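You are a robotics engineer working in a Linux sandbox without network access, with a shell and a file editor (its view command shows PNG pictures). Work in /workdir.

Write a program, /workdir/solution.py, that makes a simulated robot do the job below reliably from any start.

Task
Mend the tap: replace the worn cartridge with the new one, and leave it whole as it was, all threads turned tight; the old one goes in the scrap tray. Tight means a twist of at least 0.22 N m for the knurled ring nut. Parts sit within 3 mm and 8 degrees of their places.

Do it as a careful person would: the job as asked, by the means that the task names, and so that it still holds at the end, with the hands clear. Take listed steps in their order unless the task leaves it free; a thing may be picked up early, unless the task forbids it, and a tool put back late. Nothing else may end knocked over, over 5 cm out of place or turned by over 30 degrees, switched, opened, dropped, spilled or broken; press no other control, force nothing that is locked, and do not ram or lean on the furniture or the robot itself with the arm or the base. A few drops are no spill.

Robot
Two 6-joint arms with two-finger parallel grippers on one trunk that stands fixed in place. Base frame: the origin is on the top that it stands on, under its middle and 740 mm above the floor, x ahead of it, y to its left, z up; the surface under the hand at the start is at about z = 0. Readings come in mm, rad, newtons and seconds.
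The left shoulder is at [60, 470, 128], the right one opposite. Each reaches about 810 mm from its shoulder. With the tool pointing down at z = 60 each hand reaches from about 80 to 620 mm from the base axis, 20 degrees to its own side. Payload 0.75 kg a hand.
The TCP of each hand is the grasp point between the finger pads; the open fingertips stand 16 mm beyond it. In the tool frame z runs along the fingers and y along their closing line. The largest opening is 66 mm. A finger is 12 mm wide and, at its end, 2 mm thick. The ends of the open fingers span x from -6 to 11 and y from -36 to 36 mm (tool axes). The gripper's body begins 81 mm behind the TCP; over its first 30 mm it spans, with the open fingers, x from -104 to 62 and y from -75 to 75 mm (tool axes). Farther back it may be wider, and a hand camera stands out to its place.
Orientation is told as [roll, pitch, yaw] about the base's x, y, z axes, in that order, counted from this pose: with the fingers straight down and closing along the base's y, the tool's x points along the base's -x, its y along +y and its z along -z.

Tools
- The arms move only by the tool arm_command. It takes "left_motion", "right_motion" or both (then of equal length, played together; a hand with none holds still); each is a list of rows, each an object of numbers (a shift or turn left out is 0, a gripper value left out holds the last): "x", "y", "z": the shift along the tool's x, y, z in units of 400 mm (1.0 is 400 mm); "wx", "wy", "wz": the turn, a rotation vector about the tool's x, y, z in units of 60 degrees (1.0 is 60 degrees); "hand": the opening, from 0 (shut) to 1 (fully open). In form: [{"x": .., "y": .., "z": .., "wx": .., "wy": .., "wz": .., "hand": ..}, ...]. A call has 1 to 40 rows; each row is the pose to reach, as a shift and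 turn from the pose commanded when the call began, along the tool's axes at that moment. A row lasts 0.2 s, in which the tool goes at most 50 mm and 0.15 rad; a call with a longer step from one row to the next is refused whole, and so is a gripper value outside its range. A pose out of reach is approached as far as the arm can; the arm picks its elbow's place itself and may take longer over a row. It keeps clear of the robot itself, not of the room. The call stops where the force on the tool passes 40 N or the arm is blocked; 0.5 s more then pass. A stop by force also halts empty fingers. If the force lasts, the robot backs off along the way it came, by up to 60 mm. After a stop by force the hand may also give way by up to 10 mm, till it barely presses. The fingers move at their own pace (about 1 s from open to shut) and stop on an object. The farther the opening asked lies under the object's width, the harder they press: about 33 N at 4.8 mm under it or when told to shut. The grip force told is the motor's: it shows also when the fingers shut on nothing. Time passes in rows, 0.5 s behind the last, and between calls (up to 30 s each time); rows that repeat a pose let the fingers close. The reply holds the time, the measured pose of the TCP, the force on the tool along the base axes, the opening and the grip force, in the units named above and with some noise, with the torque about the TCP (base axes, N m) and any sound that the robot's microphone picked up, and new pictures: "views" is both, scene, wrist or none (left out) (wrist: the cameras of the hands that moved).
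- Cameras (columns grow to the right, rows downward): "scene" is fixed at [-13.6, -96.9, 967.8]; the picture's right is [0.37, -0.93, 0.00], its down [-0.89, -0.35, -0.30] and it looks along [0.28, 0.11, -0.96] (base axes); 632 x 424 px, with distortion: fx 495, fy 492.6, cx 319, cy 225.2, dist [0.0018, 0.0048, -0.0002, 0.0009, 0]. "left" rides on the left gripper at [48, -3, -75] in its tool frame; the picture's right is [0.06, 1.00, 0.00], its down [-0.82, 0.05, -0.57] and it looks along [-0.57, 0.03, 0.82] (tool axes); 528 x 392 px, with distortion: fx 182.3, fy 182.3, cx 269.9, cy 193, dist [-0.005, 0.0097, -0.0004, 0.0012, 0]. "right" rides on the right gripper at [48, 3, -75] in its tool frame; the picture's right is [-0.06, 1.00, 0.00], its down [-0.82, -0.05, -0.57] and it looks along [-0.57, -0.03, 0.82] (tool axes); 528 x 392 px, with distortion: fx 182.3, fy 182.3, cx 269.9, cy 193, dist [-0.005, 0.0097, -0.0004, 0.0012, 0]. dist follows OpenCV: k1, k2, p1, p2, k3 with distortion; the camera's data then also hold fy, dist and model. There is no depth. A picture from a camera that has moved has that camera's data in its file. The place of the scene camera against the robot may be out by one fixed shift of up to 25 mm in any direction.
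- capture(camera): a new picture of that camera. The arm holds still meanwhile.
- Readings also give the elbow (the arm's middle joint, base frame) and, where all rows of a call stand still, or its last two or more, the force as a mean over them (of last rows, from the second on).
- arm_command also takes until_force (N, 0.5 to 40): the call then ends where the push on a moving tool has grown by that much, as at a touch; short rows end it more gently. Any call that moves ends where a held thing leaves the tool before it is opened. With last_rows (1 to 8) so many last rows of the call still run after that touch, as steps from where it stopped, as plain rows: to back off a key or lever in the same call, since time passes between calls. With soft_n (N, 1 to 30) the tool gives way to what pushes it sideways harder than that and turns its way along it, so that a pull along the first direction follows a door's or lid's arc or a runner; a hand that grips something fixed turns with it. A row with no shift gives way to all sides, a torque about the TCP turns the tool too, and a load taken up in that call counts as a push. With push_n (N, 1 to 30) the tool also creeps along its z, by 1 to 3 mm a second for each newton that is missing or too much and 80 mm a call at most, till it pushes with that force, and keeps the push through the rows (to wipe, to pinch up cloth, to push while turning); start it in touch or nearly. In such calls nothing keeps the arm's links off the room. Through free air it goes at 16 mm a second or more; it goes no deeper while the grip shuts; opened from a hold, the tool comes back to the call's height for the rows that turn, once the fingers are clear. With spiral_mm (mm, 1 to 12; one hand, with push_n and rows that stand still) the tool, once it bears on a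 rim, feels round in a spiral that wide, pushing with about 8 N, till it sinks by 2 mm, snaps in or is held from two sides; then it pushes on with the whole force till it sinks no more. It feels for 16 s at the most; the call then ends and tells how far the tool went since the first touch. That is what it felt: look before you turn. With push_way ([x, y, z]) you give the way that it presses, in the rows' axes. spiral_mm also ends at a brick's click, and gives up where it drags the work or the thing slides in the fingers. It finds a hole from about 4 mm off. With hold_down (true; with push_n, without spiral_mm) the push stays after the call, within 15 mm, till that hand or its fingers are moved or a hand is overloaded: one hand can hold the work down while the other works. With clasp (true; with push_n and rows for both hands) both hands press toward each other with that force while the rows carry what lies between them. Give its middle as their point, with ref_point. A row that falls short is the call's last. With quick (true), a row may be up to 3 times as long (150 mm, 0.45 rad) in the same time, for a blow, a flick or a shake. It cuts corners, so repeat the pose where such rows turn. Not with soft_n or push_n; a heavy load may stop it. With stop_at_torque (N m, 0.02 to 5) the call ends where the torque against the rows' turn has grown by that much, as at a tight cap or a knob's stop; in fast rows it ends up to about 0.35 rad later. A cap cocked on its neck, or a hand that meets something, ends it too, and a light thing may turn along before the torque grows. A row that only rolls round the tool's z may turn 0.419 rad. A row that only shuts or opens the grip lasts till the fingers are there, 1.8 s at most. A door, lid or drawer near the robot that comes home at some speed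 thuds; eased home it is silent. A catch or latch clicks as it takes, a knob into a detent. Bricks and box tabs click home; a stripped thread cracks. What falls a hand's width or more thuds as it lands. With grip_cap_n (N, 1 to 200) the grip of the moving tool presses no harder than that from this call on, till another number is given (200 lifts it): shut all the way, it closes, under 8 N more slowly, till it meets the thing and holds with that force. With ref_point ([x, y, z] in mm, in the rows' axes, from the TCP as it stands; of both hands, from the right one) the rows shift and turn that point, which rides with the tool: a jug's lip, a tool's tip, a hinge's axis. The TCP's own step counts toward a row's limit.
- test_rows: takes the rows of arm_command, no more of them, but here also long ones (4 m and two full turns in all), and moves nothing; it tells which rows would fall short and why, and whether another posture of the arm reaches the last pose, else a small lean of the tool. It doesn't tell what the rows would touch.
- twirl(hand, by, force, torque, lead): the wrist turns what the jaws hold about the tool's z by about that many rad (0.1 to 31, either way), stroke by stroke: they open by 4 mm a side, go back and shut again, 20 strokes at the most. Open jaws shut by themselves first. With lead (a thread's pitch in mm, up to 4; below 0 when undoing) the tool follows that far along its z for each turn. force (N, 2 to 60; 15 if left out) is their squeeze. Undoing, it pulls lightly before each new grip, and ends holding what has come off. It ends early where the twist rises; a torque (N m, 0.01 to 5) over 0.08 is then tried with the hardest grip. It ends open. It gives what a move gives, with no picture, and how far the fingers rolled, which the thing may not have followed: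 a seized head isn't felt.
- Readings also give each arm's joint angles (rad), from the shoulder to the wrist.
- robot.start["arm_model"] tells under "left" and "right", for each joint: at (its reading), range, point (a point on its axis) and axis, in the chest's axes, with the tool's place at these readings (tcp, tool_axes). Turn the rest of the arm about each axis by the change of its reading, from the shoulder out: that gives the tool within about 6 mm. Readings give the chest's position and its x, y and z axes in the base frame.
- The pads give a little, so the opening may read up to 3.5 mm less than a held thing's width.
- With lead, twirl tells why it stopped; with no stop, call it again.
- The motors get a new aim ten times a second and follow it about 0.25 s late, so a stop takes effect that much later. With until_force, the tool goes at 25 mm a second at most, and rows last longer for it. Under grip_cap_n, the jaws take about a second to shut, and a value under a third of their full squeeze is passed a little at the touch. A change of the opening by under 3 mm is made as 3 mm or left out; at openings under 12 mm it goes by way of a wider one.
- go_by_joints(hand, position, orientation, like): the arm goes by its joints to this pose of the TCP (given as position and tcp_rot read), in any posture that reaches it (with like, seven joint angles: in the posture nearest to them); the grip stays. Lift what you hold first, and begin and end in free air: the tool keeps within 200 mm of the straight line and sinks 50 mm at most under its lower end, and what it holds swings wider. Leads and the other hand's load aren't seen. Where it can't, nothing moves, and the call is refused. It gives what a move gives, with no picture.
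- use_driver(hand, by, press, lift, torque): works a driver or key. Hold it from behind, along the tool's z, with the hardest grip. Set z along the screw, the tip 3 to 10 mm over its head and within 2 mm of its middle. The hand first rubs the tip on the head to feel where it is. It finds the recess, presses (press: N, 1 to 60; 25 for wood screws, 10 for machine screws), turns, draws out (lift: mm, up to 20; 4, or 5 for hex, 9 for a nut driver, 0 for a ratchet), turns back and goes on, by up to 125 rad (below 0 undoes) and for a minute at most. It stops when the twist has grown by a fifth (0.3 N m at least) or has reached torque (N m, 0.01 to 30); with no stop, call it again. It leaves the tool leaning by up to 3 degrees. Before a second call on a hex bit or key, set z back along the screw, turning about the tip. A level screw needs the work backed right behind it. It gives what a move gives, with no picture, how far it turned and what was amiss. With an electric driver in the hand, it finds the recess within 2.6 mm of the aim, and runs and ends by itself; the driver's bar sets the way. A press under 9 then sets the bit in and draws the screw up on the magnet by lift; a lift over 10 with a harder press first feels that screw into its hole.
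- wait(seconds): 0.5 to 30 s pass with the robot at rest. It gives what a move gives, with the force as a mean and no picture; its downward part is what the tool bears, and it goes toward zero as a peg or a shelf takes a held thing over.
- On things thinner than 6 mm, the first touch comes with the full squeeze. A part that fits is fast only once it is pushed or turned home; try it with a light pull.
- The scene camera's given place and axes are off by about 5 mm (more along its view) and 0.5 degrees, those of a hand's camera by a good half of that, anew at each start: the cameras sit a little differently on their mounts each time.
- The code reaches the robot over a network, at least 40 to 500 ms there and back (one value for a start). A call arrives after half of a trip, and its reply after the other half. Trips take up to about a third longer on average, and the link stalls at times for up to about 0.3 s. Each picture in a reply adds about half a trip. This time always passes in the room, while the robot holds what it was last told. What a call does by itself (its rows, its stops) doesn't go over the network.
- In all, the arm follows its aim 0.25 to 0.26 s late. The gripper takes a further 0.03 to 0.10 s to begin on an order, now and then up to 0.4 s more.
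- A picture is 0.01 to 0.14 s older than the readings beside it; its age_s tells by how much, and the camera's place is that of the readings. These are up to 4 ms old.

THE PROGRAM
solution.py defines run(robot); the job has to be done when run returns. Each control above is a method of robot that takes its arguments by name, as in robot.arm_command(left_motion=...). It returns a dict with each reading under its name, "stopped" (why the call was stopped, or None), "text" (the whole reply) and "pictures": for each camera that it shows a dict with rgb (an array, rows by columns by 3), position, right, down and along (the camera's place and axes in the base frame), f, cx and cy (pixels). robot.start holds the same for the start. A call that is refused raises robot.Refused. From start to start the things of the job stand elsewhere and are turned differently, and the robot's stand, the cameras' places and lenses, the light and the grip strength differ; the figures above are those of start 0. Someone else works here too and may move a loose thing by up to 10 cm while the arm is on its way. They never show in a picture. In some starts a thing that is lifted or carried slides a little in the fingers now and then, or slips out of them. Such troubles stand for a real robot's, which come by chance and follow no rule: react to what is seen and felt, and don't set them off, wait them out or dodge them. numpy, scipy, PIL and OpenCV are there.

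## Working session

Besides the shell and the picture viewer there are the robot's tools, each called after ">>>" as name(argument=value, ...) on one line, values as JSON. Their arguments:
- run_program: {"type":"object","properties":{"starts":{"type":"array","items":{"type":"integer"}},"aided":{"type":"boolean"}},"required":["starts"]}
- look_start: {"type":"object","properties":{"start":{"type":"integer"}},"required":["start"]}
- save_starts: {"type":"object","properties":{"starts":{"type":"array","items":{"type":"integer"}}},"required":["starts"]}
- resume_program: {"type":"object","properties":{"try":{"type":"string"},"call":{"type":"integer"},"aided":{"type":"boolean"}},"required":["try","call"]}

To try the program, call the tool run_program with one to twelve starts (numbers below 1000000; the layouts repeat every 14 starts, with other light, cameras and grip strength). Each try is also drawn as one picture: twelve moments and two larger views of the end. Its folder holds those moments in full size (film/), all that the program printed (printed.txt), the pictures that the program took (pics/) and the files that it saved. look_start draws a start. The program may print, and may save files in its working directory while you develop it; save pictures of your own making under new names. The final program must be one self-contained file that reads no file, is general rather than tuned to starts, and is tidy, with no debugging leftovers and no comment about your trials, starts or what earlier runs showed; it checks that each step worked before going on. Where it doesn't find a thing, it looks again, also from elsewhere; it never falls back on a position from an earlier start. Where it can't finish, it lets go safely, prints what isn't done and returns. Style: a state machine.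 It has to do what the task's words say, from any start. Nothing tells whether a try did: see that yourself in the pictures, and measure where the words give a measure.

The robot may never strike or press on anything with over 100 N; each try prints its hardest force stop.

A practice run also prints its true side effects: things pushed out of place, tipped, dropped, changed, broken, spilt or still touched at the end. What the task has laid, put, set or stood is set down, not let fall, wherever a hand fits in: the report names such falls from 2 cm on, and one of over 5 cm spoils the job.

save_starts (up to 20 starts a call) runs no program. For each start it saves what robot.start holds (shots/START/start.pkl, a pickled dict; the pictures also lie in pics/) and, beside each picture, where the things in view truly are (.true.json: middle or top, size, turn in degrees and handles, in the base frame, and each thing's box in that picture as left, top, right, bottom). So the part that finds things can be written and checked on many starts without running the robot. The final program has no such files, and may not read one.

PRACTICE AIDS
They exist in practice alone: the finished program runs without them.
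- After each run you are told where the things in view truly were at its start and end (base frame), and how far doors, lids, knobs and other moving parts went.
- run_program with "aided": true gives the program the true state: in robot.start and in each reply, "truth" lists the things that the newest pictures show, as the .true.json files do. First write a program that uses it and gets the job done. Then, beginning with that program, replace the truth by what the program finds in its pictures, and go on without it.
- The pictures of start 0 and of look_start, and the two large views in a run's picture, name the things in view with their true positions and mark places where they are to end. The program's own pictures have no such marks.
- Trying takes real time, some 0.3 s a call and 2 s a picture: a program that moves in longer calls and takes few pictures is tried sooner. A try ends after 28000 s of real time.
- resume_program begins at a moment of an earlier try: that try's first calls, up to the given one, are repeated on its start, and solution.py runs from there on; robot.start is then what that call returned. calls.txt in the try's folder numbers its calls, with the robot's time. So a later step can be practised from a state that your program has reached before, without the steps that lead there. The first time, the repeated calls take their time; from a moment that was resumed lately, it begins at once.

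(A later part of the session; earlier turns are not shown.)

View /workdir/runs/046_start139/film.png

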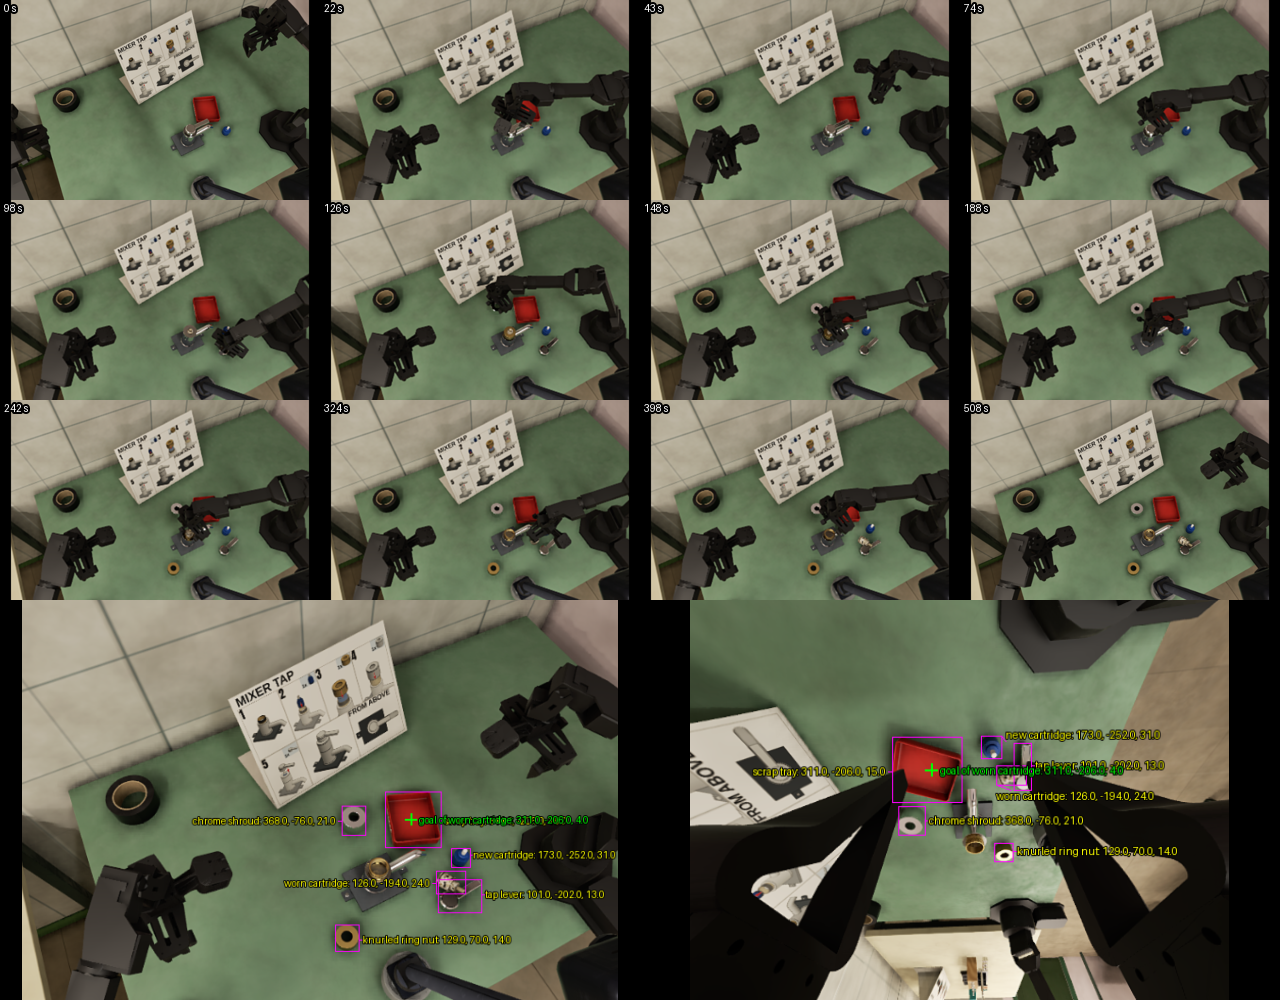

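```bash
cd /workdir && wc -l src/*.py && cat src/g_job.py
```

```text
   184 src/a_geom.py
   220 src/b_edges.py
   151 src/c_shapes.py
   332 src/d_sight.py
   309 src/e_arm.py
   354 src/f_bench.py
   680 src/g_job.py
  2230 total


# ---------------------------------------------------------------- the worker

class Worker:
    """The moves and looks that the steps of the job are made of.  main is the arm that works at the tap."""

    def __init__(self, robot):
        self.link = Link(robot)
        self.arms = [Arm(self.link, side) for side in ("left", "right")]
        self.bench = Bench(self.arms)
        self.arm = self.main = None
        self.sightings, self.scene_shift, self.fallen = [], np.zeros(3), set()

    def travel(self, goal, arm=None):
        arm = arm or self.arm
        way = [goal] if self.bench.tap is None else self.bench.route(arm, goal)
        if way is None:
            raise Trouble("there is no free way for the hand")
        arm.go(*way, pace=30 if arm.part else 45)

    def stand_aside(self, arm):
        side = np.sign(arm.chain.shoulder[1])
        goal = hand_down((220, 330 * side, 300), -side * np.pi / 2)
        if norm(gap_between(arm.tool, goal)[:3]) > 30:
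            self.travel(goal, arm)

    def use(self, arm):
        if self.arm not in (None, arm):
            self.stand_aside(self.arm)
        self.arm = arm

    def measure(self, arm, tools):
        """Looks at the tap from some poses, and fits the arms' errors and the tap's place to all that has been seen."""
        bench = self.bench
        self.use(arm)
        for tool in tools:
            self.travel(tool)
            view, pieces = arm.look(), tap_pieces(bench.stack)
            fit = fit_tap(view, bench.stack, bench.tap)
            fit = fit and view.fit(pieces, fit.pose, view.tool, [3, 3, 3, 1, 1, 1.5])
            if fit and fit.share() > 0.6:
                self.sightings.append((view, fit))
                bench.tap = calibrate(self.arms, bench.tap, self.sightings)

    def scene_view(self):
        picture = Picture(self.link.call("capture", camera="scene")["pictures"]["scene"])
        view = View(picture, pose(self.scene_shift) @ picture.place)
        view.screens = self.bench.things()
        return view

    def look(self):
        view = self.arm.look(self.bench.things())
        self.bench.review(view)
        return view

    def views_over(self, point, heights, backs):
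        """Views of a point of the table from several sides."""
        point = point * [1, 1, 0]
        for arm in sorted(self.arms, key=lambda each: each.chain.distance(point) - 60 * (each is self.arm)):
            tools = self.bench.viewpoints(arm, point, heights, backs) if arm.chain.reaches(point, 100) else []
            for tool in tools:
                self.use(arm)
                if self.bench.route(arm, tool) is not None:
                    self.travel(tool)
                    yield self.look()
            if tools:
                return

    def views_round(self, place):
        """Views of the table from more and more places, beginning near a point."""
        yield from self.views_over(place, [215], [0, 50])
        for arm in self.arms:
            self.stand_aside(arm)
        yield self.scene_view()
        for point in sorted(grid([330, 150], [-280, -90, 90, 280], [0.0]), key=lambda each: norm(each - place)):
            yield from self.views_over(point, [215], [0, 50])

    def sight_tap(self, view, stack):
        """Corrects the tap's pose by a view from close by."""
        fit = fit_tap(view, stack, self.bench.tap)
        if fit:
            self.bench.tap = fit.pose

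    def view_top(self):
        """Looks at the tap from above; gives the fit of its topmost part, or None if that isn't there."""
        bench, part = self.bench, self.bench.stack[-1]
        self.use(self.main)
        if part in self.fallen:
            return self.inspect_top()
        self.travel(hand_on(bench.tap, bench.top() + 36, bench.hand_yaw))
        view = self.look()
        self.sight_tap(view, bench.stack[:-1])
        fit = find_on_tap([view], part, bench.seat(part))
        if fit.score < (0.1 if part.speckled else 0.5):
            return self.inspect_top()
        if abs(fit.rise) < 2:
            self.sight_tap(view, bench.stack)
            fit = find_on_tap([view], part, bench.seat(part))
        return fit

    def inspect_top(self):
        """The same from several sides, for a part that may hang on the tap anyhow."""
        bench, part, sights = self.bench, self.bench.stack[-1], []
        top = carry(bench.tap, bench.top() * UP)
        sides = sorted(bench.viewpoints(self.arm, top, [52], [60, 30]), key=self.arm.chain.roll_of)
        for tool in sides + [hand_on(bench.tap, bench.top() + 52, bench.hand_yaw)]:
            self.travel(tool)
            view = self.look()
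            self.sight_tap(view, bench.stack[:-1])
            sights.append((view, bench.tap))
        for view, tap in sights:
            view.place, view.tool = (bench.tap @ inverse(tap) @ frame for frame in (view.place, view.tool))
            view.screens = bench.things()
        fit = find_on_tap([view for view, _ in sights[::-1]], part, bench.seat(part))
        return fit if fit.score > (0.25 if part.speckled else 0.4) else None

    def take_hold(self, part, frame, tool):
        """Brings the open hand round a part, along its fingers, and grips it."""
        arm = self.arm
        clear = backed(tool, 22 - carry(inverse(tool) @ frame, part.shell)[:, 2].min())
        arm.go(clear, pace=20)
        arm.settle(clear, side=2.5, height=5, lean=2, tries=2)
        arm.go(backed(tool, 7), pace=20)
        arm.settle(tool)
        arm.close_on(part, frame)
        self.fallen.discard(part)

    def grip_top(self, part, fit):
        """Grips the topmost part of the tap where it has just been seen."""
        bench = self.bench
        tool = hand_on(fit.pose, part.grip, bench.hand_yaw, 1.5)
        if fit.crooked:
            tool = bench.any_grip(self.arm, part, fit.pose)
            if tool is None:
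                raise Trouble(f"no hand can get at the {part.name}")
            self.travel(backed(tool, 55))
        self.take_hold(part, fit.pose, tool)

    def let_go(self):
        """Opens the fingers and draws the hand back off the part."""
        arm = self.arm
        clear = 30 - carry(arm.grasp, arm.part.shell)[:, 2].min()
        arm.open(min(OPEN, arm.width + (10 if abs(arm.tool[2, 1]) > 0.3 else 18)))
        arm.go(backed(arm.tool, clear), pace=20)
        arm.open()

    def on_tap(self):
        """The position of the foot of the part in the hand, in the tap's axes."""
        return carry(inverse(self.bench.tap), self.arm.load[:3, 3])

    def slide_to(self, height, aim=(0, 0, 0)):
        """Moves the part in the hand along the tap's axis, or at aim from it, till its foot is at a height."""
        arm, way = self.arm, np.sign(height - self.on_tap()[2])
        for _ in range(20):
            now = self.on_tap()[2]
            if (now - height) * way > -3:
                return
            goal = level_with(arm.load, self.bench.tap @ pose(aim + (now + np.clip(height - now, -10, 10)) * UP))
            arm.step(gap_between(arm.tool, goal @ inverse(arm.grasp)), pace=4)
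        raise Trouble(f"the {arm.part.name} does not slide along the tap")

    def lower_on(self, aim):
        """Lowers the part in the hand, with its foot at aim from the tap's axis, till it is stopped; gives its foot's
        height.  Short steps one way keep the joints sliding, and press only lightly on a rim."""
        arm, part, stalls = self.arm, self.arm.part, 0
        self.slide_to(part.entry + 12, aim)
        self.sight_tap(self.look(), self.bench.stack)
        for _ in range(30):
            now, tap = self.on_tap(), self.bench.tap
            if stalls > 2 or now[2] < part.seat + 1.5:
                break
            guided = now[2] < part.entry - 4
            stride = min(6, now[2] - part.seat) if guided else 2.5
            goal = tap @ pose(now + np.clip(aim - now, -3, 3) * [1, 1, 0] * (not guided) - stride * UP)
            leans = lean_of(inverse(tap) @ arm.load) > 0.9 * DEG
            goal = level_with(arm.load, goal) if leans else pose(goal[:3, 3], arm.load[:3, :3])
            arm.step(gap_between(arm.tool, goal @ inverse(arm.grasp)))
            stalls = stalls + 1 if now[2] - self.on_tap()[2] < 0.3 * stride else 0
        return self.on_tap()[2]

    def set_down(self, spot):
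        """Lowers the part in the hand onto a spot till it is felt to touch, and lets go."""
        arm, part, tool = self.arm, self.arm.part, self.bench.placing(self.arm, spot, room=6.0)
        if tool is None:
            raise Trouble(f"there is no room for the {part.name}")
        self.travel(pose(14 * UP) @ tool)
        arm.settle(pose(9 * UP) @ tool, side=4, height=4, lean=1.5, tries=2)
        for _ in range(5):
            before = arm.tool[2, 3] - tool[2, 3]
            touched = arm.shift(-(max(before, 0) + 9) * UP, pace=3, until_force=5)
            height = arm.tool[2, 3] - tool[2, 3]
            if touched and (height < 2.5 or before - height < 0.7 and height < 15):
                break
        else:
            self.bench.shun(spot)
            raise Trouble(f"the {part.name} did not come down on the table")
        frame = pose(-height * UP) @ arm.load
        if frame[2, 2] > 0.9:
            frame = level_with(frame, upright(np.r_[frame[:2, 3], spot[2]]))
        self.bench.loose[part] = frame
        self.let_go()

    def grip_nut(self, frame, roll):
        """Grips the ring nut on the tap, anew if it is in the hand, with the wrist rolled so far."""
        arm, nut = self.arm, self.bench.nut
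        yaw = arm.chain.bearing(frame) + roll
        if not arm.part:
            self.travel(hand_on(self.bench.tap, self.bench.top() + 30, yaw))
            return self.take_hold(nut, frame, hand_on(frame, nut.grip, yaw))
        arm.open()
        arm.roll(arm.chain.roll_of(arm.tool) - roll)
        arm.settle(hand_on(frame, nut.grip, yaw))
        arm.close_on(nut, frame)

    def lifts(self):
        """Tries with a light pull whether the nut in the hand is off its thread; leaves it lifted if it is."""
        arm, low = self.arm, self.arm.tool[2, 3]
        for _ in range(3):
            arm.shift(6 * self.bench.tap[:3, 2], pace=3)
            if arm.tool[2, 3] - low > 5:
                return True
            if arm.value("contact_force")[2] < -12:
                break
        arm.shift((low - arm.tool[2, 3] - 2) * UP, pace=3)
        return False

    def turn_tight(self, last):
        """Turns the nut in the hand on till the wrist's roll is last; tells whether it got tight before that."""
        arm = self.arm
        for _ in range(8):
            left = arm.chain.roll_of(arm.tool) - last
            if left < 0.15:
                break
            if arm.roll(left, pace=0.07, stop_at_torque=0.15):
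                twists = []
                while len(twists) < (20 if max(twists, default=0) > TWIST / 2 else 12):
                    arm.send([(0, 0, 0, 0, 0, 0.015)] * 4)
                    twists.append(arm.value("wrist_torque")[2])
                    if twists[-1] > TWIST or max(twists) > max(LEAST_TWIST, twists[-1] + 0.06):
                        break
                if max(twists) > LEAST_TWIST:
                    print(f"    the ring nut took a twist of {max(twists):.2f} N m")
                    return True
        return False


# ---------------------------------------------------------------- the job

class Job(Worker):
    """The state machine.  Each state is a method that returns the next one."""

    def __init__(self, robot):
        super().__init__(robot)
        self.part, self.done, self.last_place = None, set(), np.array([250.0, 0, 100])
        self.pushes, self.duds = Counter(), []

    def run(self):
        state, setbacks = self.survey, Counter()
        for _ in range(300):
            print(f"{self.link.readings['t']:6.0f} s  {state.__name__} {self.part.name if self.part else ''}")
            try:
                state = state()
            except Exception as trouble:
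                print(f"Setback: {trouble}")
                setbacks[state.__name__, self.part] += 1
                state = self.doubt if isinstance(trouble, Miss) else self.recover
            if state is None or max(setbacks.values(), default=0) > 4:
                break
        self.withdraw()

    def survey(self):
        """Finds the tap, and measures the errors of the arms on it."""
        bench = self.bench
        for arm in self.arms:
            self.stand_aside(arm)
        scene, wrists = self.scene_view(), [arm.look() for arm in self.arms]
        afar = [(view, fit) for view in wrists for fit in [fit_tap_afresh(view, bench.stack)] if fit]
        for lead in [fit.pose for _, fit in afar] + [box for _, box in find_boxes(scene, 120, 100, 8, SLATE, 4)]:
            foot = lead[:3, 3] * [1, 1, 0]
            arm = min(self.arms, key=lambda each: each.chain.distance(foot))
            if not arm.chain.reaches(foot, 230) or norm(foot) < 100:
                continue
            self.use(arm)
            across = min((heading(lead[:3, 0]) + side * np.pi / 2 for side in (-1, 1)),
                         key=lambda yaw: abs(arm.chain.roll_of(hand_down(foot, yaw))))
            arm.go(hand_down(foot + min(260, arm.chain.ceiling(foot)) * UP, across))
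            view = arm.look()
            fit = fit_tap_afresh(view, bench.stack)
            if fit:
                break
        else:
            raise Trouble("the tap is not found")
        self.sightings = [(view, fit)]
        bench.tap = calibrate(self.arms, fit.pose, self.sightings)
        self.sightings += [(far, seen) for far, seen in afar if apart(seen.pose, fit.pose) < 80]
        bench.hand_yaw, bearing = bench.view_yaw(arm), arm.chain.bearing(bench.tap)
        rolls = np.clip([-1.8, 0, 1.8], *bench.stroke(arm))
        yaws = bearing + rolls[np.argsort(-np.abs(wrap(bench.hand_yaw - bearing) - rolls))[:2]]
        self.measure(arm, [hand_on(bench.tap, 215, yaw) for yaw in (*yaws, bench.hand_yaw)])
        other = next(each for each in self.arms if each is not arm)
        bearing = other.chain.bearing(bench.tap)
        while not other.chain.reaches(foot, 225):
            foot = foot - 20 * along(bearing)
        self.measure(other, [hand_down(foot + 215 * UP, bearing + roll) for roll in (-0.7, 0.7)])
        for view in wrists:
            view.tool = view.reading @ view.arm.error(view.joints, view.arm.offsets)
            view.place = view.tool @ view.arm.camera(view.arm.camera_tilt)
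        frames = shifted(bench.tap, grid(steps(42, 2), steps(42, 2), [0.0]))
        self.scene_shift = bench.tap[:3, 3] - scene.best_of(tap_pieces(bench.stack), bench.tap, frames, 1.5)[:3, 3]
        scene.place = pose(self.scene_shift) @ scene.place
        self.main, bench.views = arm, wrists + [scene]
        return self.take_stock

    def take_stock(self):
< truncated lines 324-365 >
...nd arm.chain.reaches(bench.tray[:3, 3], 120) else self.park
        due = self.part is next(part for part in bench.parts if part not in self.done)
        return self.put_on if due and arm is self.main and bench.can_mount(arm) else self.park

    def strike_off(self):
        """Forgets the place where the present part was thought to be."""
        bench = self.bench
        if self.part in bench.stack:
            bench.stack.remove(self.part)
        self.last_place = carry(bench.loose.pop(self.part, bench.seat(self.part)), self.part.middle)

    def missing(self):
        self.strike_off()
        raise Trouble(f"the {self.part.name} is not where it was")

    def doubt(self):
        """After a grip that has failed, has the part looked at more closely; what fails again was not the part."""
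        if self.part in self.fallen or self.part in self.bench.loose:
            self.strike_off()
            self.duds += [self.last_place] * (self.part in self.fallen and self.arm.gap < 4)
        self.fallen.add(self.part)
        return self.recover

    def take_off(self):
        """Grips the topmost part of the tap."""
        fit = self.view_top()
        if fit is None:
            return self.missing
        self.grip_top(self.part, fit)
        return self.lift_off

    def unscrew(self):
        """Turns the ring nut off stroke by stroke, with a light pull after each."""
        bench, fit = self.bench, self.view_top()
        if fit is None:
            return self.missing
        if fit.rise > 3 or fit.crooked:
            self.grip_top(bench.nut, fit)
            if self.lifts():
                return self.lift_off
        low, high = bench.stroke(self.arm)
        for turned in np.arange(0, 40, high - low):
            rise = min(fit.rise + PITCH * turned / (2 * np.pi), max(fit.rise, 6))
            self.grip_nut(level_with(fit.pose, bench.seat(bench.nut, rise)), low)
            self.arm.roll(low - high)
            if self.lifts():
                return self.lift_off
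        raise Trouble("the ring nut does not come off")

    def lift_off(self):
        """Draws the part in the hand up off the tap."""
        bench, arm = self.bench, self.arm
        bench.stack.remove(self.part)
        if arm.load[2, 2] > np.cos(7 * DEG):
            self.slide_to(bench.top() + 12)
        else:
            arm.go(pose((bench.top() + 12 - carry(arm.load, self.part.shell)[:, 2].min()) * UP) @ arm.tool, pace=5)
            self.look()
        return self.deliver

    def arm_onward(self):
        """The arm that brings the present part to its end."""
        if self.part is self.bench.worn and self.bench.tray is not None:
            return min(self.arms, key=lambda arm: arm.chain.distance(self.bench.tray[:3, 3]))
        return self.main

    def parking_spots(self):
        """Bare spots for the part in the hand, each with a tool pose over it.  Those come first from which the arm
        that is to take the part on can pick it up."""
        bench, arm = self.bench, self.arm
        for onward in (self.arm_onward(), arm):
            for spot in bench.free_spots([arm, onward], arm.load[:3, 3]):
                tool = bench.placing(arm, spot)
                if tool is not None:
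                    standing = upright(spot, heading((tool @ arm.grasp)[:3, 0]))
                    if bench.grip(onward, self.part, standing) is not None:
                        yield spot, pose(30 * UP) @ tool

    def park(self):
        """Stands the part in the hand on a bare spot."""
        for spot, over in islice(self.parking_spots(), 40):
            if self.bench.route(self.arm, over) is not None:
                self.travel(over)
                self.look()
                self.set_down(spot)
                if self.bench.loose[self.part][2, 2] < 0.9:
                    self.strike_off()
                return self.choose
        raise Trouble(f"there is no room for the {self.part.name}")

    def fetch(self):
        """Picks a part up from the table, once a close look has shown it where it was expected."""
        bench, part = self.bench, self.part
        arms = sorted(self.arms, key=lambda arm: arm is not self.arm_onward())
        for _ in range(5):
            frame = bench.loose[part]
            arm = next((arm for arm in arms if bench.any_grip(arm, part, frame) is not None), None)
            if arm is None:
                raise Trouble(f"no hand can get at the {part.name}")
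            self.use(arm)
            planned = bench.any_grip(arm, part, frame)
            self.travel(backed(planned, 62))
            view = self.look()
            fit = find_again(view, part, bench.loose[part])
            if fit.score < (0.45 if frame[2, 2] > 0.9 else 0.25):
                fit = bench.find([view], part, frame[:3, 3], 130)
            if fit is None:
                return self.missing
            frame = level_with(fit.pose, upright(fit.pose[:3, 3])) if fit.pose[2, 2] > 0.99 else fit.pose
            bench.loose[part] = frame
            tool = bench.any_grip(arm, part, frame)
            if tool is not None and apart(tool, planned) < 14:
                self.take_hold(part, frame, tool)
                del bench.loose[part]
                arm.go(backed(arm.tool, 20 / np.cos(lean_of(tool))), pace=12)
                self.look()
                return self.deliver
        raise Trouble(f"the {part.name} is not seen clearly")

    def scrap(self):
        """Stands the worn cartridge in the middle of the tray."""
        bench, arm = self.bench, self.arm
        for _ in range(4):
            spot = np.r_[bench.tray[:2, 3], 4]
            tool = bench.placing(arm, spot)
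            if tool is None:
                return self.park
            self.travel(pose(42 * UP) @ tool)
            bench.tray = find_tray(self.look())
            if bench.tray is None:
                return self.park
            if norm(bench.tray[:2, 3] - spot[:2]) < 25:
                self.set_down(np.r_[bench.tray[:2, 3], 4])
                return self.choose
        raise Trouble("the tray is not seen clearly")

    def check_tray(self):
        """Makes sure by sight that the worn cartridge is in the tray."""
        bench, place = self.bench, self.bench.loose[self.part][:3, 3]
        for view in chain([self.look()], islice(self.views_round(place), 3)):
            fit, tray = bench.find([view], self.part, place, 130, 0.4, True), find_tray(view)
            if fit and tray is not None:
                bench.loose[self.part], bench.tray = fit.pose, tray
                if bench.in_tray(carry(fit.pose, self.part.middle)):
                    self.done.add(self.part)
                return self.choose
        return self.missing

    def put_on(self):
        """Puts the part in the hand on the tap: the nut is started on its thread, the others are pushed home."""
        bench, arm, part, yaw = self.bench, self.arm, self.part, self.bench.hand_yaw
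        self.travel(bench.mounting(arm, bench.top() + 20, yaw))
        self.sight_tap(self.look(), bench.stack)
        if not bench.can_mount(arm):
            return self.park
        if part is bench.nut:
            low, high = bench.stroke(arm)
            yaw = arm.chain.bearing(bench.tap) + high
            self.travel(bench.mounting(arm, bench.top() + 20, yaw))
        arm.settle(bench.mounting(arm, bench.top() + 15, yaw), side=2, height=4, lean=0.8, tries=3)
        self.link.snapped = False
        if part is bench.nut:
            self.lower_on(np.zeros(3))
            arm.roll(high - low, push_n=5)
        elif any(self.lower_on(aim) < part.entry - 3.5 for aim in np.r_[np.zeros((1, 3)), spots(2.2, 0, 6)]):
            arm.press(FIRM_PUSH, -bench.tap[:3, 2], self.on_tap()[2] - part.seat + 4)
        else:
            self.slide_to(bench.top() + 12)
            raise Trouble(f"the {part.name} does not go on")
        bench.stack.append(part)
        self.let_go()
        return self.choose

    def check_seat(self):
        """Makes sure by sight, and by its snap if it has one, that the topmost part is home."""
        bench, part, fit = self.bench, self.part, self.view_top()
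        if fit is None:
            return self.missing
        askew = abs(gap_between(bench.seat(part), fit.pose)[5]) * part.has_handle
        print(f"    it sits {fit.rise:.1f} mm over its seat{' and has snapped in' * self.link.snapped}")
        if fit.rise > 14 or fit.crooked or askew > 4.5 * DEG:
            return self.take_off
        sure = self.link.snapped or self.pushes[part] > 1
        if fit.rise < (2.7 if sure else 1.2) and (sure or part is bench.new):
            self.done.add(part)
            self.link.snapped = False
            return self.choose
        return self.push_home if self.pushes[part] < 2 else self.take_off

    def push_home(self):
        """Presses on the topmost part with the fingertips."""
        bench, arm, part = self.bench, self.arm, self.part
        self.pushes[part] += 1
        self.link.snapped = False
        fit = self.view_top()
        if fit is None:
            return self.missing
        tool = hand_on(bench.seat(part, max(fit.rise, 0)), part.ledge + 16, bench.hand_yaw, 2.5)
        arm.go(backed(tool, 12), pace=20)
        arm.settle(backed(tool, 8), side=1.2, height=3)
        arm.open(38 if part is bench.shroud else 0)
        arm.press(FIRM_PUSH + 1.5 * self.pushes[part], -bench.tap[:3, 2], 15 + fit.rise)
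        arm.go(backed(arm.tool, 6), pace=10)
        arm.open()
        return self.check_seat

    def tighten(self):
        """Turns the ring nut on stroke by stroke till it is tight, and makes sure by sight that it is down."""
        bench, fit = self.bench, self.view_top()
        if fit is None:
            return self.missing
        if fit.rise > 12.5 or fit.crooked:
            return self.unscrew
        low, high = bench.stroke(self.arm)
        for turned in np.arange(0, 2 * np.pi * (max(fit.rise, 0) / PITCH + 1.5), high - low):
            rise = max(fit.rise - PITCH * turned / (2 * np.pi), 0)
            self.grip_nut(level_with(fit.pose, bench.seat(bench.nut, rise)), high)
            if fit.rise > 5 and not turned:
                self.arm.roll(high - low, push_n=5)
            elif self.turn_tight(low):
                break
        else:
            raise Trouble("the ring nut does not get tight")
        self.let_go()
        fit = self.view_top()
        if fit and fit.rise > 1.8:
            print(f"Setback: the ring nut has jammed {fit.rise:.1f} mm over its seat")
            return self.unscrew
        self.done.add(bench.nut)
        return self.choose

    def recover(self):
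        """Gets the hand free after a setback, and finds out what has become of the part."""
        bench, arm, part = self.bench, self.arm, self.arm and self.arm.part
        if self.main is None:
            return self.survey
        if part is None:
            arm.open()
            arm.go(backed(arm.tool, 30), pace=15)
            return self.choose
        self.last_place = carry(arm.load, part.middle)
        bench.loose.pop(part, None)
        if arm.gap < 4:
            self.fallen.add(part)
            bench.stack += [part] * (part not in bench.stack and norm(self.on_tap()[:2]) < 130)
            arm.part = None
            arm.go(backed(arm.tool, 30), pace=15)
            arm.open()
            return self.choose
        if norm(self.on_tap()[:2]) < 25 and self.on_tap()[2] < bench.top() + 3:
            bench.stack += [part] * (part not in bench.stack)
            self.fallen.add(part)
            self.let_go()
            return self.choose
        sunk = arm.gap < arm.width - 7
        arm.width, arm.grasp = arm.gap, pose(24 * sunk * UP) @ arm.grasp
        arm.go(pose(20 * UP) @ arm.tool, pace=12)
        self.look()
        return self.park if sunk else self.deliver

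    def leads(self, tried):
        """Places where the lost part may lie, each with the score that is enough to believe it: where it last was on
        the table, where the table has changed since the start, and what looks like it in more and more views."""
        bench, part = self.bench, self.part
        if self.last_place[2] < 50 and all(norm(place - self.last_place) > 30 for place in tried):
            yield self.last_place, 0.35
        for arm in self.arms:
            self.stand_aside(arm)
        cells = bench.cells_for(part, self.last_place, 600, self.duds)
        places = changed_places(bench.views[2], self.scene_view(), cells, self.last_place)
        for number, place in enumerate(places, 1):
            yield place, 0.3 if number == len(places) else 0.45
        for view in self.views_round(self.last_place):
            lead = bench.find([view], part, self.last_place, 450, 0.3, True, tried)
            if lead:
                yield carry(lead.pose, part.middle), 0.45

    def search(self):
        """Looks for a part whose place is not known, and makes sure of each lead from close by."""
        bench, part, tried, fits = self.bench, self.part, list(self.duds), []
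        self.fallen.add(part)
        for place, enough in self.leads(tried):
            bench.loose[part] = upright(place * [1, 1, 0])
            close = list(self.views_over(place, [100, 135, 170], [20, 60, -20, 100]))
            del bench.loose[part]
            tried.append(place)
            fits += filter(None, [close and bench.find(close, part, place, 80 if part.has_handle else 50, 0.25, True)])
            if fits and best(fits).score > enough:
                break
        if not fits:
            bench.stack.append(part)
            self.duds.clear()
            raise Trouble(f"the {part.name} is not found on the table")
        bench.loose[part] = best(fits).pose
        return self.choose

    def search_tray(self):
        for view in self.views_round(self.arm.tool[:3, 3]):
            self.bench.tray = find_tray(view)
            if self.bench.tray is not None:
                return self.choose
        raise Trouble("the tray is not found")

    def withdraw(self):
        """Puts down what is still in the hand, takes the hand out of the way and says how the job stands."""
        arm = self.arm
        if arm and arm.part and arm.part not in self.bench.stack:
            with suppress(Exception):
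                self.part = arm.part
                self.park()
        if arm and arm.part and arm.part not in self.bench.stack:
            with suppress(Exception):
                arm.shift(-carry(arm.load, arm.part.shell)[:, 2].min() * UP, pace=5, until_force=10)
        if arm:
            with suppress(Exception):
                arm.open()
                arm.go(backed(arm.tool, 30), pace=15)
                self.stand_aside(arm)
        undone = [part.name for part in self.bench.parts if part not in self.done]
        print(f"Not done: these are not in their places: {', '.join(undone)}." if undone else "The tap is mended.")


def run(robot):
    Job(robot).run()
```

```bash
cd /workdir && sed -n 322,368p src/g_job.py; cat t31.py; ls runs/046_start139/pics | grep png | tr '\n' ' '; awk '$1>=120' runs/046_start139/calls.txt | awk '{printf "%s:%s ", $1,$2}'
```

```text
        if fit:
            bench.loose[bench.new] = upright(fit.pose[:3, 3] * [1, 1, 0])
        bench.tray = find_tray(*bench.views)
        fit = self.view_top()
        if fit:
            bench.lever_turn = wrap(heading(fit.pose[:3, 0]) - heading(bench.tap[:3, 0]))
        return self.choose

    def choose(self):
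        """Picks the part to deal with next, and what to do with it."""
        bench = self.bench
        for self.part in bench.parts:
            if self.part not in bench.stack and self.part not in bench.loose:
                return self.search
        if bench.tray is None:
            return self.search_tray
        for self.part, frame in bench.loose.items():
            if self.part is not bench.worn and (self.part in self.fallen or frame[2, 2] < 0.9):
                return self.fetch
        self.part = next((part for part in bench.parts if part not in self.done), None)
        if self.part is None:
            return None
        if bench.stack and bench.stack[-1] not in (self.done | {self.part}) - {bench.worn}:
            self.part = bench.stack[-1]
            return self.unscrew if self.part is bench.nut else self.take_off
        if self.part in bench.stack:
            return self.tighten if self.part is bench.nut else self.check_seat
        if self.part is bench.worn and bench.in_tray(bench.loose[self.part][:3, 3]):
            return self.check_tray
        return self.fetch

    def deliver(self):
        """Decides where the part in the hand goes."""
        bench, arm = self.bench, self.arm
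        if self.part is bench.worn:
            return self.scrap if bench.tray is not None and arm.chain.reaches(bench.tray[:3, 3], 120) else self.park
        due = self.part is next(part for part in bench.parts if part not in self.done)
        return self.put_on if due and arm is self.main and bench.can_mount(arm) else self.park

    def strike_off(self):
        """Forgets the place where the present part was thought to be."""
        bench = self.bench
        if self.part in bench.stack:
            bench.stack.remove(self.part)
        self.last_place = carry(bench.loose.pop(self.part, bench.seat(self.part)), self.part.middle)

    def missing(self):
from ld import *
import sys
ims=[]
for a in sys.argv[1:]:
    if '_' in a: run=a;log=runlog(run);first=int([l for l in open(f'runs/{run}/debug.txt') if l[:1].isdigit()][0].split()[0]);continue
    d=list(log[int(a)-first+1][2]['pictures'].values())[0];im=np.uint8(255*(np.float32(d['rgb'])/255)**0.8)[...,::-1]
    im=cv2.resize(im,(528,392));cv2.putText(im,f'{run} {a}',(4,12),0,.4,(255,255,255));ims.append(im)
sheet(ims,3)
000_left.png 000_right.png 000_scene.png 004_scene.png 005_left.png 006_right.png 009_right.png 013_right.png 016_right.png 020_right.png 026_left.png 029_left.png 035_right.png 037_right.png 049_right.png 058_right.png 074_right.png 083_right.png 130_right.png 140_right.png 152_right.png 156_right.png 166_right.png 168_right.png 173_right.png 176_right.png 182_right.png 189_right.png 191_right.png 193_right.png 198_right.png 204_scene.png 206_right.png 208_right.png 211_right.png 214_right.png 216_right.png 219_right.png 223_right.png 120:248.1 121:249.2 122:250.4 123:251.4 124:257.8 125:258.9 126:259.8 127:262.7 128:265.0 129:266.6 130:268.3 131:269.4 132:270.5 133:271.9 134:275.6 135:276.5 136:280.6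 137:281.5 138:286.0 139:290.4 140:291.5 141:292.4 142:324.4 143:325.3 144:326.9 145:328.4 146:329.3 147:330.9 148:332.3 149:333.2 150:338.7 151:340.2 152:342.1 153:346.6 154:348.4 155:349.3 156:353.4 157:354.3 158:358.4 159:359.3 160:364.0 161:368.3 162:369.2 163:370.1 164:397.8 165:399.2 166:403.7 167:406.4 168:406.6 169:409.9 170:410.9 171:415.0 172:415.9 173:420.5 174:423.8 175:424.7 176:459.1 177:460.0 178:464.1 179:465.0 180:469.5 181:472.8 182:473.7 183:479.8 184:483.5 185:484.5 186:487.3 187:488.8 188:490.6 189:492.1 190:493.8 191:495.4 192:497.1 193:498.6 194:500.4 195:501.9 196:506.3 197:508.3 
```

```bash
cd /workdir && cat src/e_arm.py
```

```text
# ---------------------------------------------------------------- the arms

JOINTS = [0, 1, 3, 4, 5, 6]
PLAY = np.array([3.0, 11.0, 7.0, 3.0, 3.0, 3.0]) * 1e-3
STIFFNESS = 2.6e5  # N mm a radian, of the shoulder and the elbow
ROLL_RANGE = 2.85


class Trouble(Exception):
    """A step did not work."""


class Miss(Trouble):
    """The fingers did not find a part as it was seen."""


class Chain:
    """The kinematics of one arm."""

    def __init__(self, start, side):
        model = start["arm_model"][side]
        chest = pose(start["chest position"], np.array(start["chest axes"]).T)
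        u, _, vt = np.linalg.svd(np.array(model["tool_axes"]).T)
        self.rest = chest @ pose(model["tcp"], u @ vt)
        self.at = np.array(model["at"], float)[JOINTS]
        self.limits = np.array(model["range"], float)[JOINTS]
        self.points = carry(chest, np.array(model["point"])[JOINTS])
        self.axes = np.array(model["axis"])[JOINTS] @ chest[:3, :3].T
        self.axes /= np.linalg.norm(self.axes, axis=1)[:, None]
        self.shoulder, elbow, wrist = self.points[[1, 2, 4]]
        self.span = norm(elbow - self.shoulder) + norm(wrist - elbow)
        self.hand_length = norm(self.rest[:3, 3] - wrist)

    def forward(self, joints):
        """The tool's pose and the Jacobian."""
        frame, points, axes = np.eye(4), [], []
        for point, axis, angle in zip(self.points, self.axes, joints - self.at):
            points.append(carry(frame, point))
            axes.append(frame[:3, :3] @ axis)
            rotation = turn(axis * angle)
            frame = frame @ pose(point - rotation @ point, rotation)
        tool, axes = frame @ self.rest, np.array(axes)
        return tool, np.vstack([np.cross(axes, tool[:3, 3] - np.array(points)).T, axes.T])

    def solve(self, goal):
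        """The joint angles for a pose with the fingers pointing more or less down; None if there are none."""
        joints = self.at.copy()
        joints[0] += wrap(self.bearing(goal) - self.bearing(self.rest)) * self.axes[0, 2]
        for _ in range(30):
            tool, jacobian = self.forward(joints)
            twist = turn_of(tool[:3, :3].T @ goal[:3, :3])[2]
            if abs(twist) > 0.5:
                joints[5] += twist * (jacobian[3:, 5] @ tool[:3, 2])
                continue
            change = np.linalg.lstsq(jacobian, gap_between(tool, goal), rcond=None)[0]
            joints += change / max(1, np.abs(change).max() / 0.3)
            if np.abs(change).max() < 1e-5:
                joints[5] = wrap(joints[5])
                return joints
        return None

    def bearing(self, tool):
        return heading(tool[:3, 3] - self.shoulder)

    def roll_of(self, tool):
        return wrap(yaw_of_hand(tool) - self.bearing(tool))

    def distance(self, points):
        return np.linalg.norm((points - self.shoulder)[..., :2], axis=-1)

    def ceiling(self, points):
        """The greatest height of the TCP over points with the fingers down and the elbow still bent."""
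        rise = np.sqrt(np.maximum((self.span - 12) ** 2 - self.distance(points) ** 2, 0))
        return self.shoulder[2] + rise - self.hand_length

    def reaches(self, points, height):
        return (self.distance(points) > 140) & (self.ceiling(points) > height)

    def allows(self, tool):
        """Whether the arm can stand at a pose with the wrist bent and no joint near the end of its range.  With the
        forearm turned, small moves swing the wrist's joints widely."""
        joints = self.solve(tool)
        if joints is None or joints[4] < 0.5:
            return False
        spare = np.minimum(joints - self.limits[:, 0], self.limits[:, 1] - joints)
        return bool(np.all(spare > 0.15 + 0.25 * abs(joints[3]) * (np.arange(6) > 2)))

    def path(self, start, goal, pace):
        """Poses along a straight move that turns the way round that the wrist allows."""
        shift, roll = goal[:3, 3] - start[:3, 3], self.roll_of(goal) - self.roll_of(start)

        def spin(t):
            return wrap(self.bearing(pose(start[:3, 3] + t * shift)) - self.bearing(start)) + t * roll

        lean = turn_of(turn(-spin(1) * UP) @ goal[:3, :3] @ start[:3, :3].T)
        rate = np.abs(np.diff([spin(t) for t in np.linspace(0, 1, 21)])).max() * 20 + norm(lean)
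        count = int(np.ceil(max(norm(shift) / pace, rate / 0.125, 0.01)))
        return [pose(start[:3, 3] + t * shift, turn(spin(t) * UP) @ turn(t * lean) @ start[:3, :3])
                for t in np.cumsum([0, 0.5] + [1] * (count - 1) + [0.5]) / count]


class Link:
    """The robot's controls and its newest readings."""

    def __init__(self, robot):
        self.robot = robot
        self.readings = dict(robot.start)
        self.snapped = False

    def call(self, control, **arguments):
        reply = getattr(self.robot, control)(**arguments)
        self.readings.update(reply)
        self.snapped |= any(line.startswith("heard") and "snap" in line for line in reply.get("text", "").splitlines())
        return reply


class Arm:
    """One arm.  Its poses are true ones, as far as its errors have been measured."""

    def __init__(self, link, side):
        self.link, self.side = link, side
        self.chain = Chain(link.robot.start, side)
        self.offsets, self.camera_tilt, self.slack = np.zeros(6), np.zeros(2), np.zeros(6)
        self.part, self.grasp, self.width = None, None, 0.0
        picture = Picture(link.robot.start["pictures"][side])
        self.stated_mount = inverse(self.reading) @ picture.place
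        self.mount = fit_mount(picture, self.stated_mount, self.gap)

    def value(self, name):
        return np.array(self.link.readings[f"{self.side}_{name}"], float)

    @property
    def joints(self):
        return self.value("joint angles")[JOINTS]

    @property
    def gap(self):
        return float(self.value("finger_gap"))

    @property
    def reading(self):
        rotation = Rotation.from_euler("xyz", self.value("tcp_rot")).as_matrix() @ FINGERS_DOWN
        return pose(self.value("position"), rotation)

    @property
    def tool(self):
        return self.reading @ self.error(self.joints, self.offsets)

    @property
    def load(self):
        """The pose of the part in the hand."""
        return self.tool @ self.grasp

    def error(self, joints, offsets):
        """The tool's true pose in the frame that is read."""
        return inverse(self.chain.forward(joints)[0]) @ self.chain.forward(joints + offsets)[0]

    def camera(self, tilt):
        """The camera's pose on the hand."""
        return nudge(np.r_[0, 0, 0, tilt, 0]) @ (self.stated_mount if self.mount is None else self.mount)

    def send(self, shifts, opening=None, **options):
        """Plays rows given as shifts and turns along the tool's axes; tells whether a stop that was asked for came."""
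        rows = [dict(zip(("x", "y", "z", "wx", "wy", "wz"), map(float, np.r_[x[:3] / 400, x[3:] / (60 * DEG)])))
                for x in np.asarray(shifts, float)]
        if opening is not None:
            rows[0]["hand"] = float(np.clip(opening / OPEN, 0, 1))
        stopped = self.link.call("arm_command", **{f"{self.side}_motion": rows}, **options)["stopped"]
        if stopped:
            self.slack = np.zeros(6)
        if self.part and (self.gap < self.width - 7 or "left the tool" in (stopped or "")):
            raise Trouble(f"the {self.part.name} slipped in the fingers")
        if stopped and ("limit" in stopped or not {"until_force", "stop_at_torque", "push_n"} & set(options)):
            raise Trouble(f"the {self.side} arm {stopped}")
        return bool(stopped)

    def follow(self, path):
        """Moves along a list of poses from the present one, leading each joint by the play that friction gives it."""
        joints, slack = self.joints, self.slack
        jacobian = self.chain.forward(joints)[1]
        aims = [moved(path[0], jacobian @ slack)]
        for before, frame in zip(path, path[1:]):
            change = np.linalg.lstsq(jacobian, gap_between(before, frame), rcond=None)[0]
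            joints, slack = joints + change, np.clip(slack + 2 * change, -PLAY, PLAY)
            jacobian = self.chain.forward(joints)[1]
            stride = gap_between(aims[-1], moved(frame, jacobian @ slack))
            count = int(max(norm(stride[:3]) / 49, norm(stride[3:]) / 0.147)) + 1
            aims += [moved(aims[-1], stride * (k + 1) / count) for k in range(count)]
        while len(aims) > 1:
            shifts = [gap_between(np.eye(4), inverse(aims[0]) @ aim) for aim in aims[1:19]]
            self.send(shifts)
            aims = aims[len(shifts):]
        self.slack = slack
        if apart(self.reading, path[-1]) > 40:
            raise Trouble(f"the {self.side} arm fell short of its goal")

    def go(self, *goals, pace=40.0):
        """Moves in straight lines through some poses."""
        path = [self.reading]
        for goal in goals:
            joints = self.chain.solve(goal)
            error = self.error(self.joints if joints is None else joints, self.offsets)
            path += self.chain.path(path[-1], goal @ inverse(error), pace)[1:]
        self.follow(path)

    def step(self, change, pace=10.0, **options):
        """Makes a small shift and turn, allowing for the play of the joints."""
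        before, jacobian = self.reading, self.chain.forward(self.joints)[1]
        wanted = np.linalg.solve(self.chain.forward(self.joints + self.offsets)[1], change)
        asked = wanted + np.clip(np.abs(wanted) / 1.5e-3, 0, 1) * (np.sign(wanted) * PLAY - self.slack)
        x = (jacobian @ asked).reshape(2, 3) @ before[:3, :3]
        count = int(np.clip(np.ceil(max(norm(x[0]) / pace, norm(x[1]) / 0.1)), 1, 40))
        if self.send([x.ravel() * (k + 1) / count for k in range(count)], **options):
            return True
        done = np.linalg.solve(jacobian, gap_between(before, self.reading))
        self.slack = np.clip(self.slack + asked - done, -PLAY, PLAY)
        return False

    def settle(self, goal, side=1.3, height=2.0, lean=1.0, tries=5):
        """Steps to a pose till the TCP is within so many mm of it, and the lean within so many degrees.  What is
        nearly right is left alone, as the joints stick and jump in small moves.  It eases off what it bears on."""
        for _ in range(tries):
            miss = gap_between(self.tool, goal)
            if miss[2] < 0 and self.value("contact_force")[2] > 16:
                self.shift(UP)
                return
            errors = np.array([norm(miss[:2]), abs(miss[2]), norm(miss[3:5]) / DEG, abs(miss[5]) / DEG])
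            errors /= side, height, lean, 1.5
            if errors.max() < 1:
                return
            self.step(miss * np.repeat(errors > [0, 0.7, 0.8, 0.7], [2, 1, 2, 1]))

    def shift(self, way, pace=10.0, **options):
        return self.step(np.r_[way, 0, 0, 0], pace, **options)

    def roll(self, angle, pace=0.4, **options):
        """Turns about the tool's z: a positive angle is clockwise from above."""
        count = int(np.clip(np.ceil(abs(angle) / pace), 1, 40))
        angle = np.clip(angle, -count * pace, count * pace)
        return self.send([(0, 0, 0, 0, 0, angle * (k + 1) / count) for k in range(count)], **options)

    def press(self, force, way, depth):
        """Pushes along a way till a force is felt, something snaps or the hand has sunk by depth; then eases off.
        The soft joints are wound up just as that force bends them, which keeps the hand from straying sideways."""
        start, bend = self.reading, self.chain.forward(self.joints)[1][:3].T @ way / STIFFNESS
        wound, sunk = max(-self.value("contact_force") @ way - 5, 0), 0.0
        aim = start @ self.error(self.joints, wound * bend)
        for count in range(16):
            felt = -self.value("contact_force") @ way
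            before, sunk = sunk, (self.reading - start)[:3, 3] @ way
            over = felt > force or sunk > depth or self.link.snapped or count == 15
            wound = 0 if over else wound + np.clip(force + 2 - felt, 3, 7) * (sunk - before < 2.5)
            goal = pose(sunk * way) @ start @ self.error(self.joints, wound * bend)
            change, aim = gap_between(np.eye(4), inverse(aim) @ goal), goal
            self.send([change * share for share in (0.3, 0.65, 1, 1)])
            if over:
                return

    def open(self, gap=OPEN):
        self.part = None
        self.send([np.zeros(6)], gap)

    def close_on(self, part, frame):
        """Grips a part that is at a known pose."""
        width = part.width_in(inverse(self.tool) @ frame)
        self.send([np.zeros(6)], 0)
        if not -5 < self.gap - width < 1.5:
            raise Miss(f"the fingers did not close on the {part.name}")
        self.part, self.grasp, self.width = part, inverse(self.tool) @ frame, self.gap
        self.grasp[1, 3] -= carry(self.grasp, part.middle)[1]

    def look(self, screens=()):
        """A view through the hand's camera, taken at rest.  It shows anew how the part sits in the fingers."""
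        self.send([np.zeros(6)], views="wrist")
        picture = Picture(self.link.readings["pictures"][self.side])
        if self.mount is None and self.gap > OPEN - 2:
            self.mount = fit_mount(picture, self.stated_mount, self.gap)
        view = View(picture, self.tool @ self.camera(self.camera_tilt), self.tool, self.gap)
        view.arm, view.joints, view.reading, view.screens = self, self.joints, self.reading, list(screens)
        if self.part:
            fit = find_held(view, self.part, self.grasp)
            if fit.score > 0.35:
                self.grasp = inverse(view.tool) @ fit.pose
            view.screens.append((self.part, self.load))
        return view


def calibrate(arms, tap, sightings):
    """Fits the arms' joint offsets and camera tilts, and the tap's place, to (view, fit) sightings of the tap."""

    def tap_at(x):
        return upright(tap[:3, 3] * [1, 1, 0] + np.r_[x[0], x[1], 0], heading(tap[:3, 0]) + x[2] * DEG)

    def misses(x):
        errors = dict(zip(arms, x[3:].reshape(-1, 8) * DEG))
        out = [x[3:] / np.tile([1, 1, 1, 2.5, 1.5, 3, 0.5, 0.5], len(arms))]
        for view, fit in sightings:
            arm = view.arm
            seen = view.reading @ arm.error(view.joints, errors[arm][:6]) @ arm.camera(errors[arm][6:]) @ fit.frame
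            miss = gap_between(seen @ pose(120 * UP), tap_at(x) @ pose(120 * UP))
            out.append(miss / np.repeat([1.0, 0.25 * DEG], 3) / max(1, norm(fit.frame[:3, 3]) / 280) ** 2)
        return np.concatenate(out)

    x = least_squares(misses, np.zeros(3 + 8 * len(arms)), loss="soft_l1", f_scale=2.0).x
    for arm, errors in zip(arms, x[3:].reshape(-1, 8) * DEG):
        arm.offsets, arm.camera_tilt = errors[:6], errors[6:]
    return tap_at(x)
```

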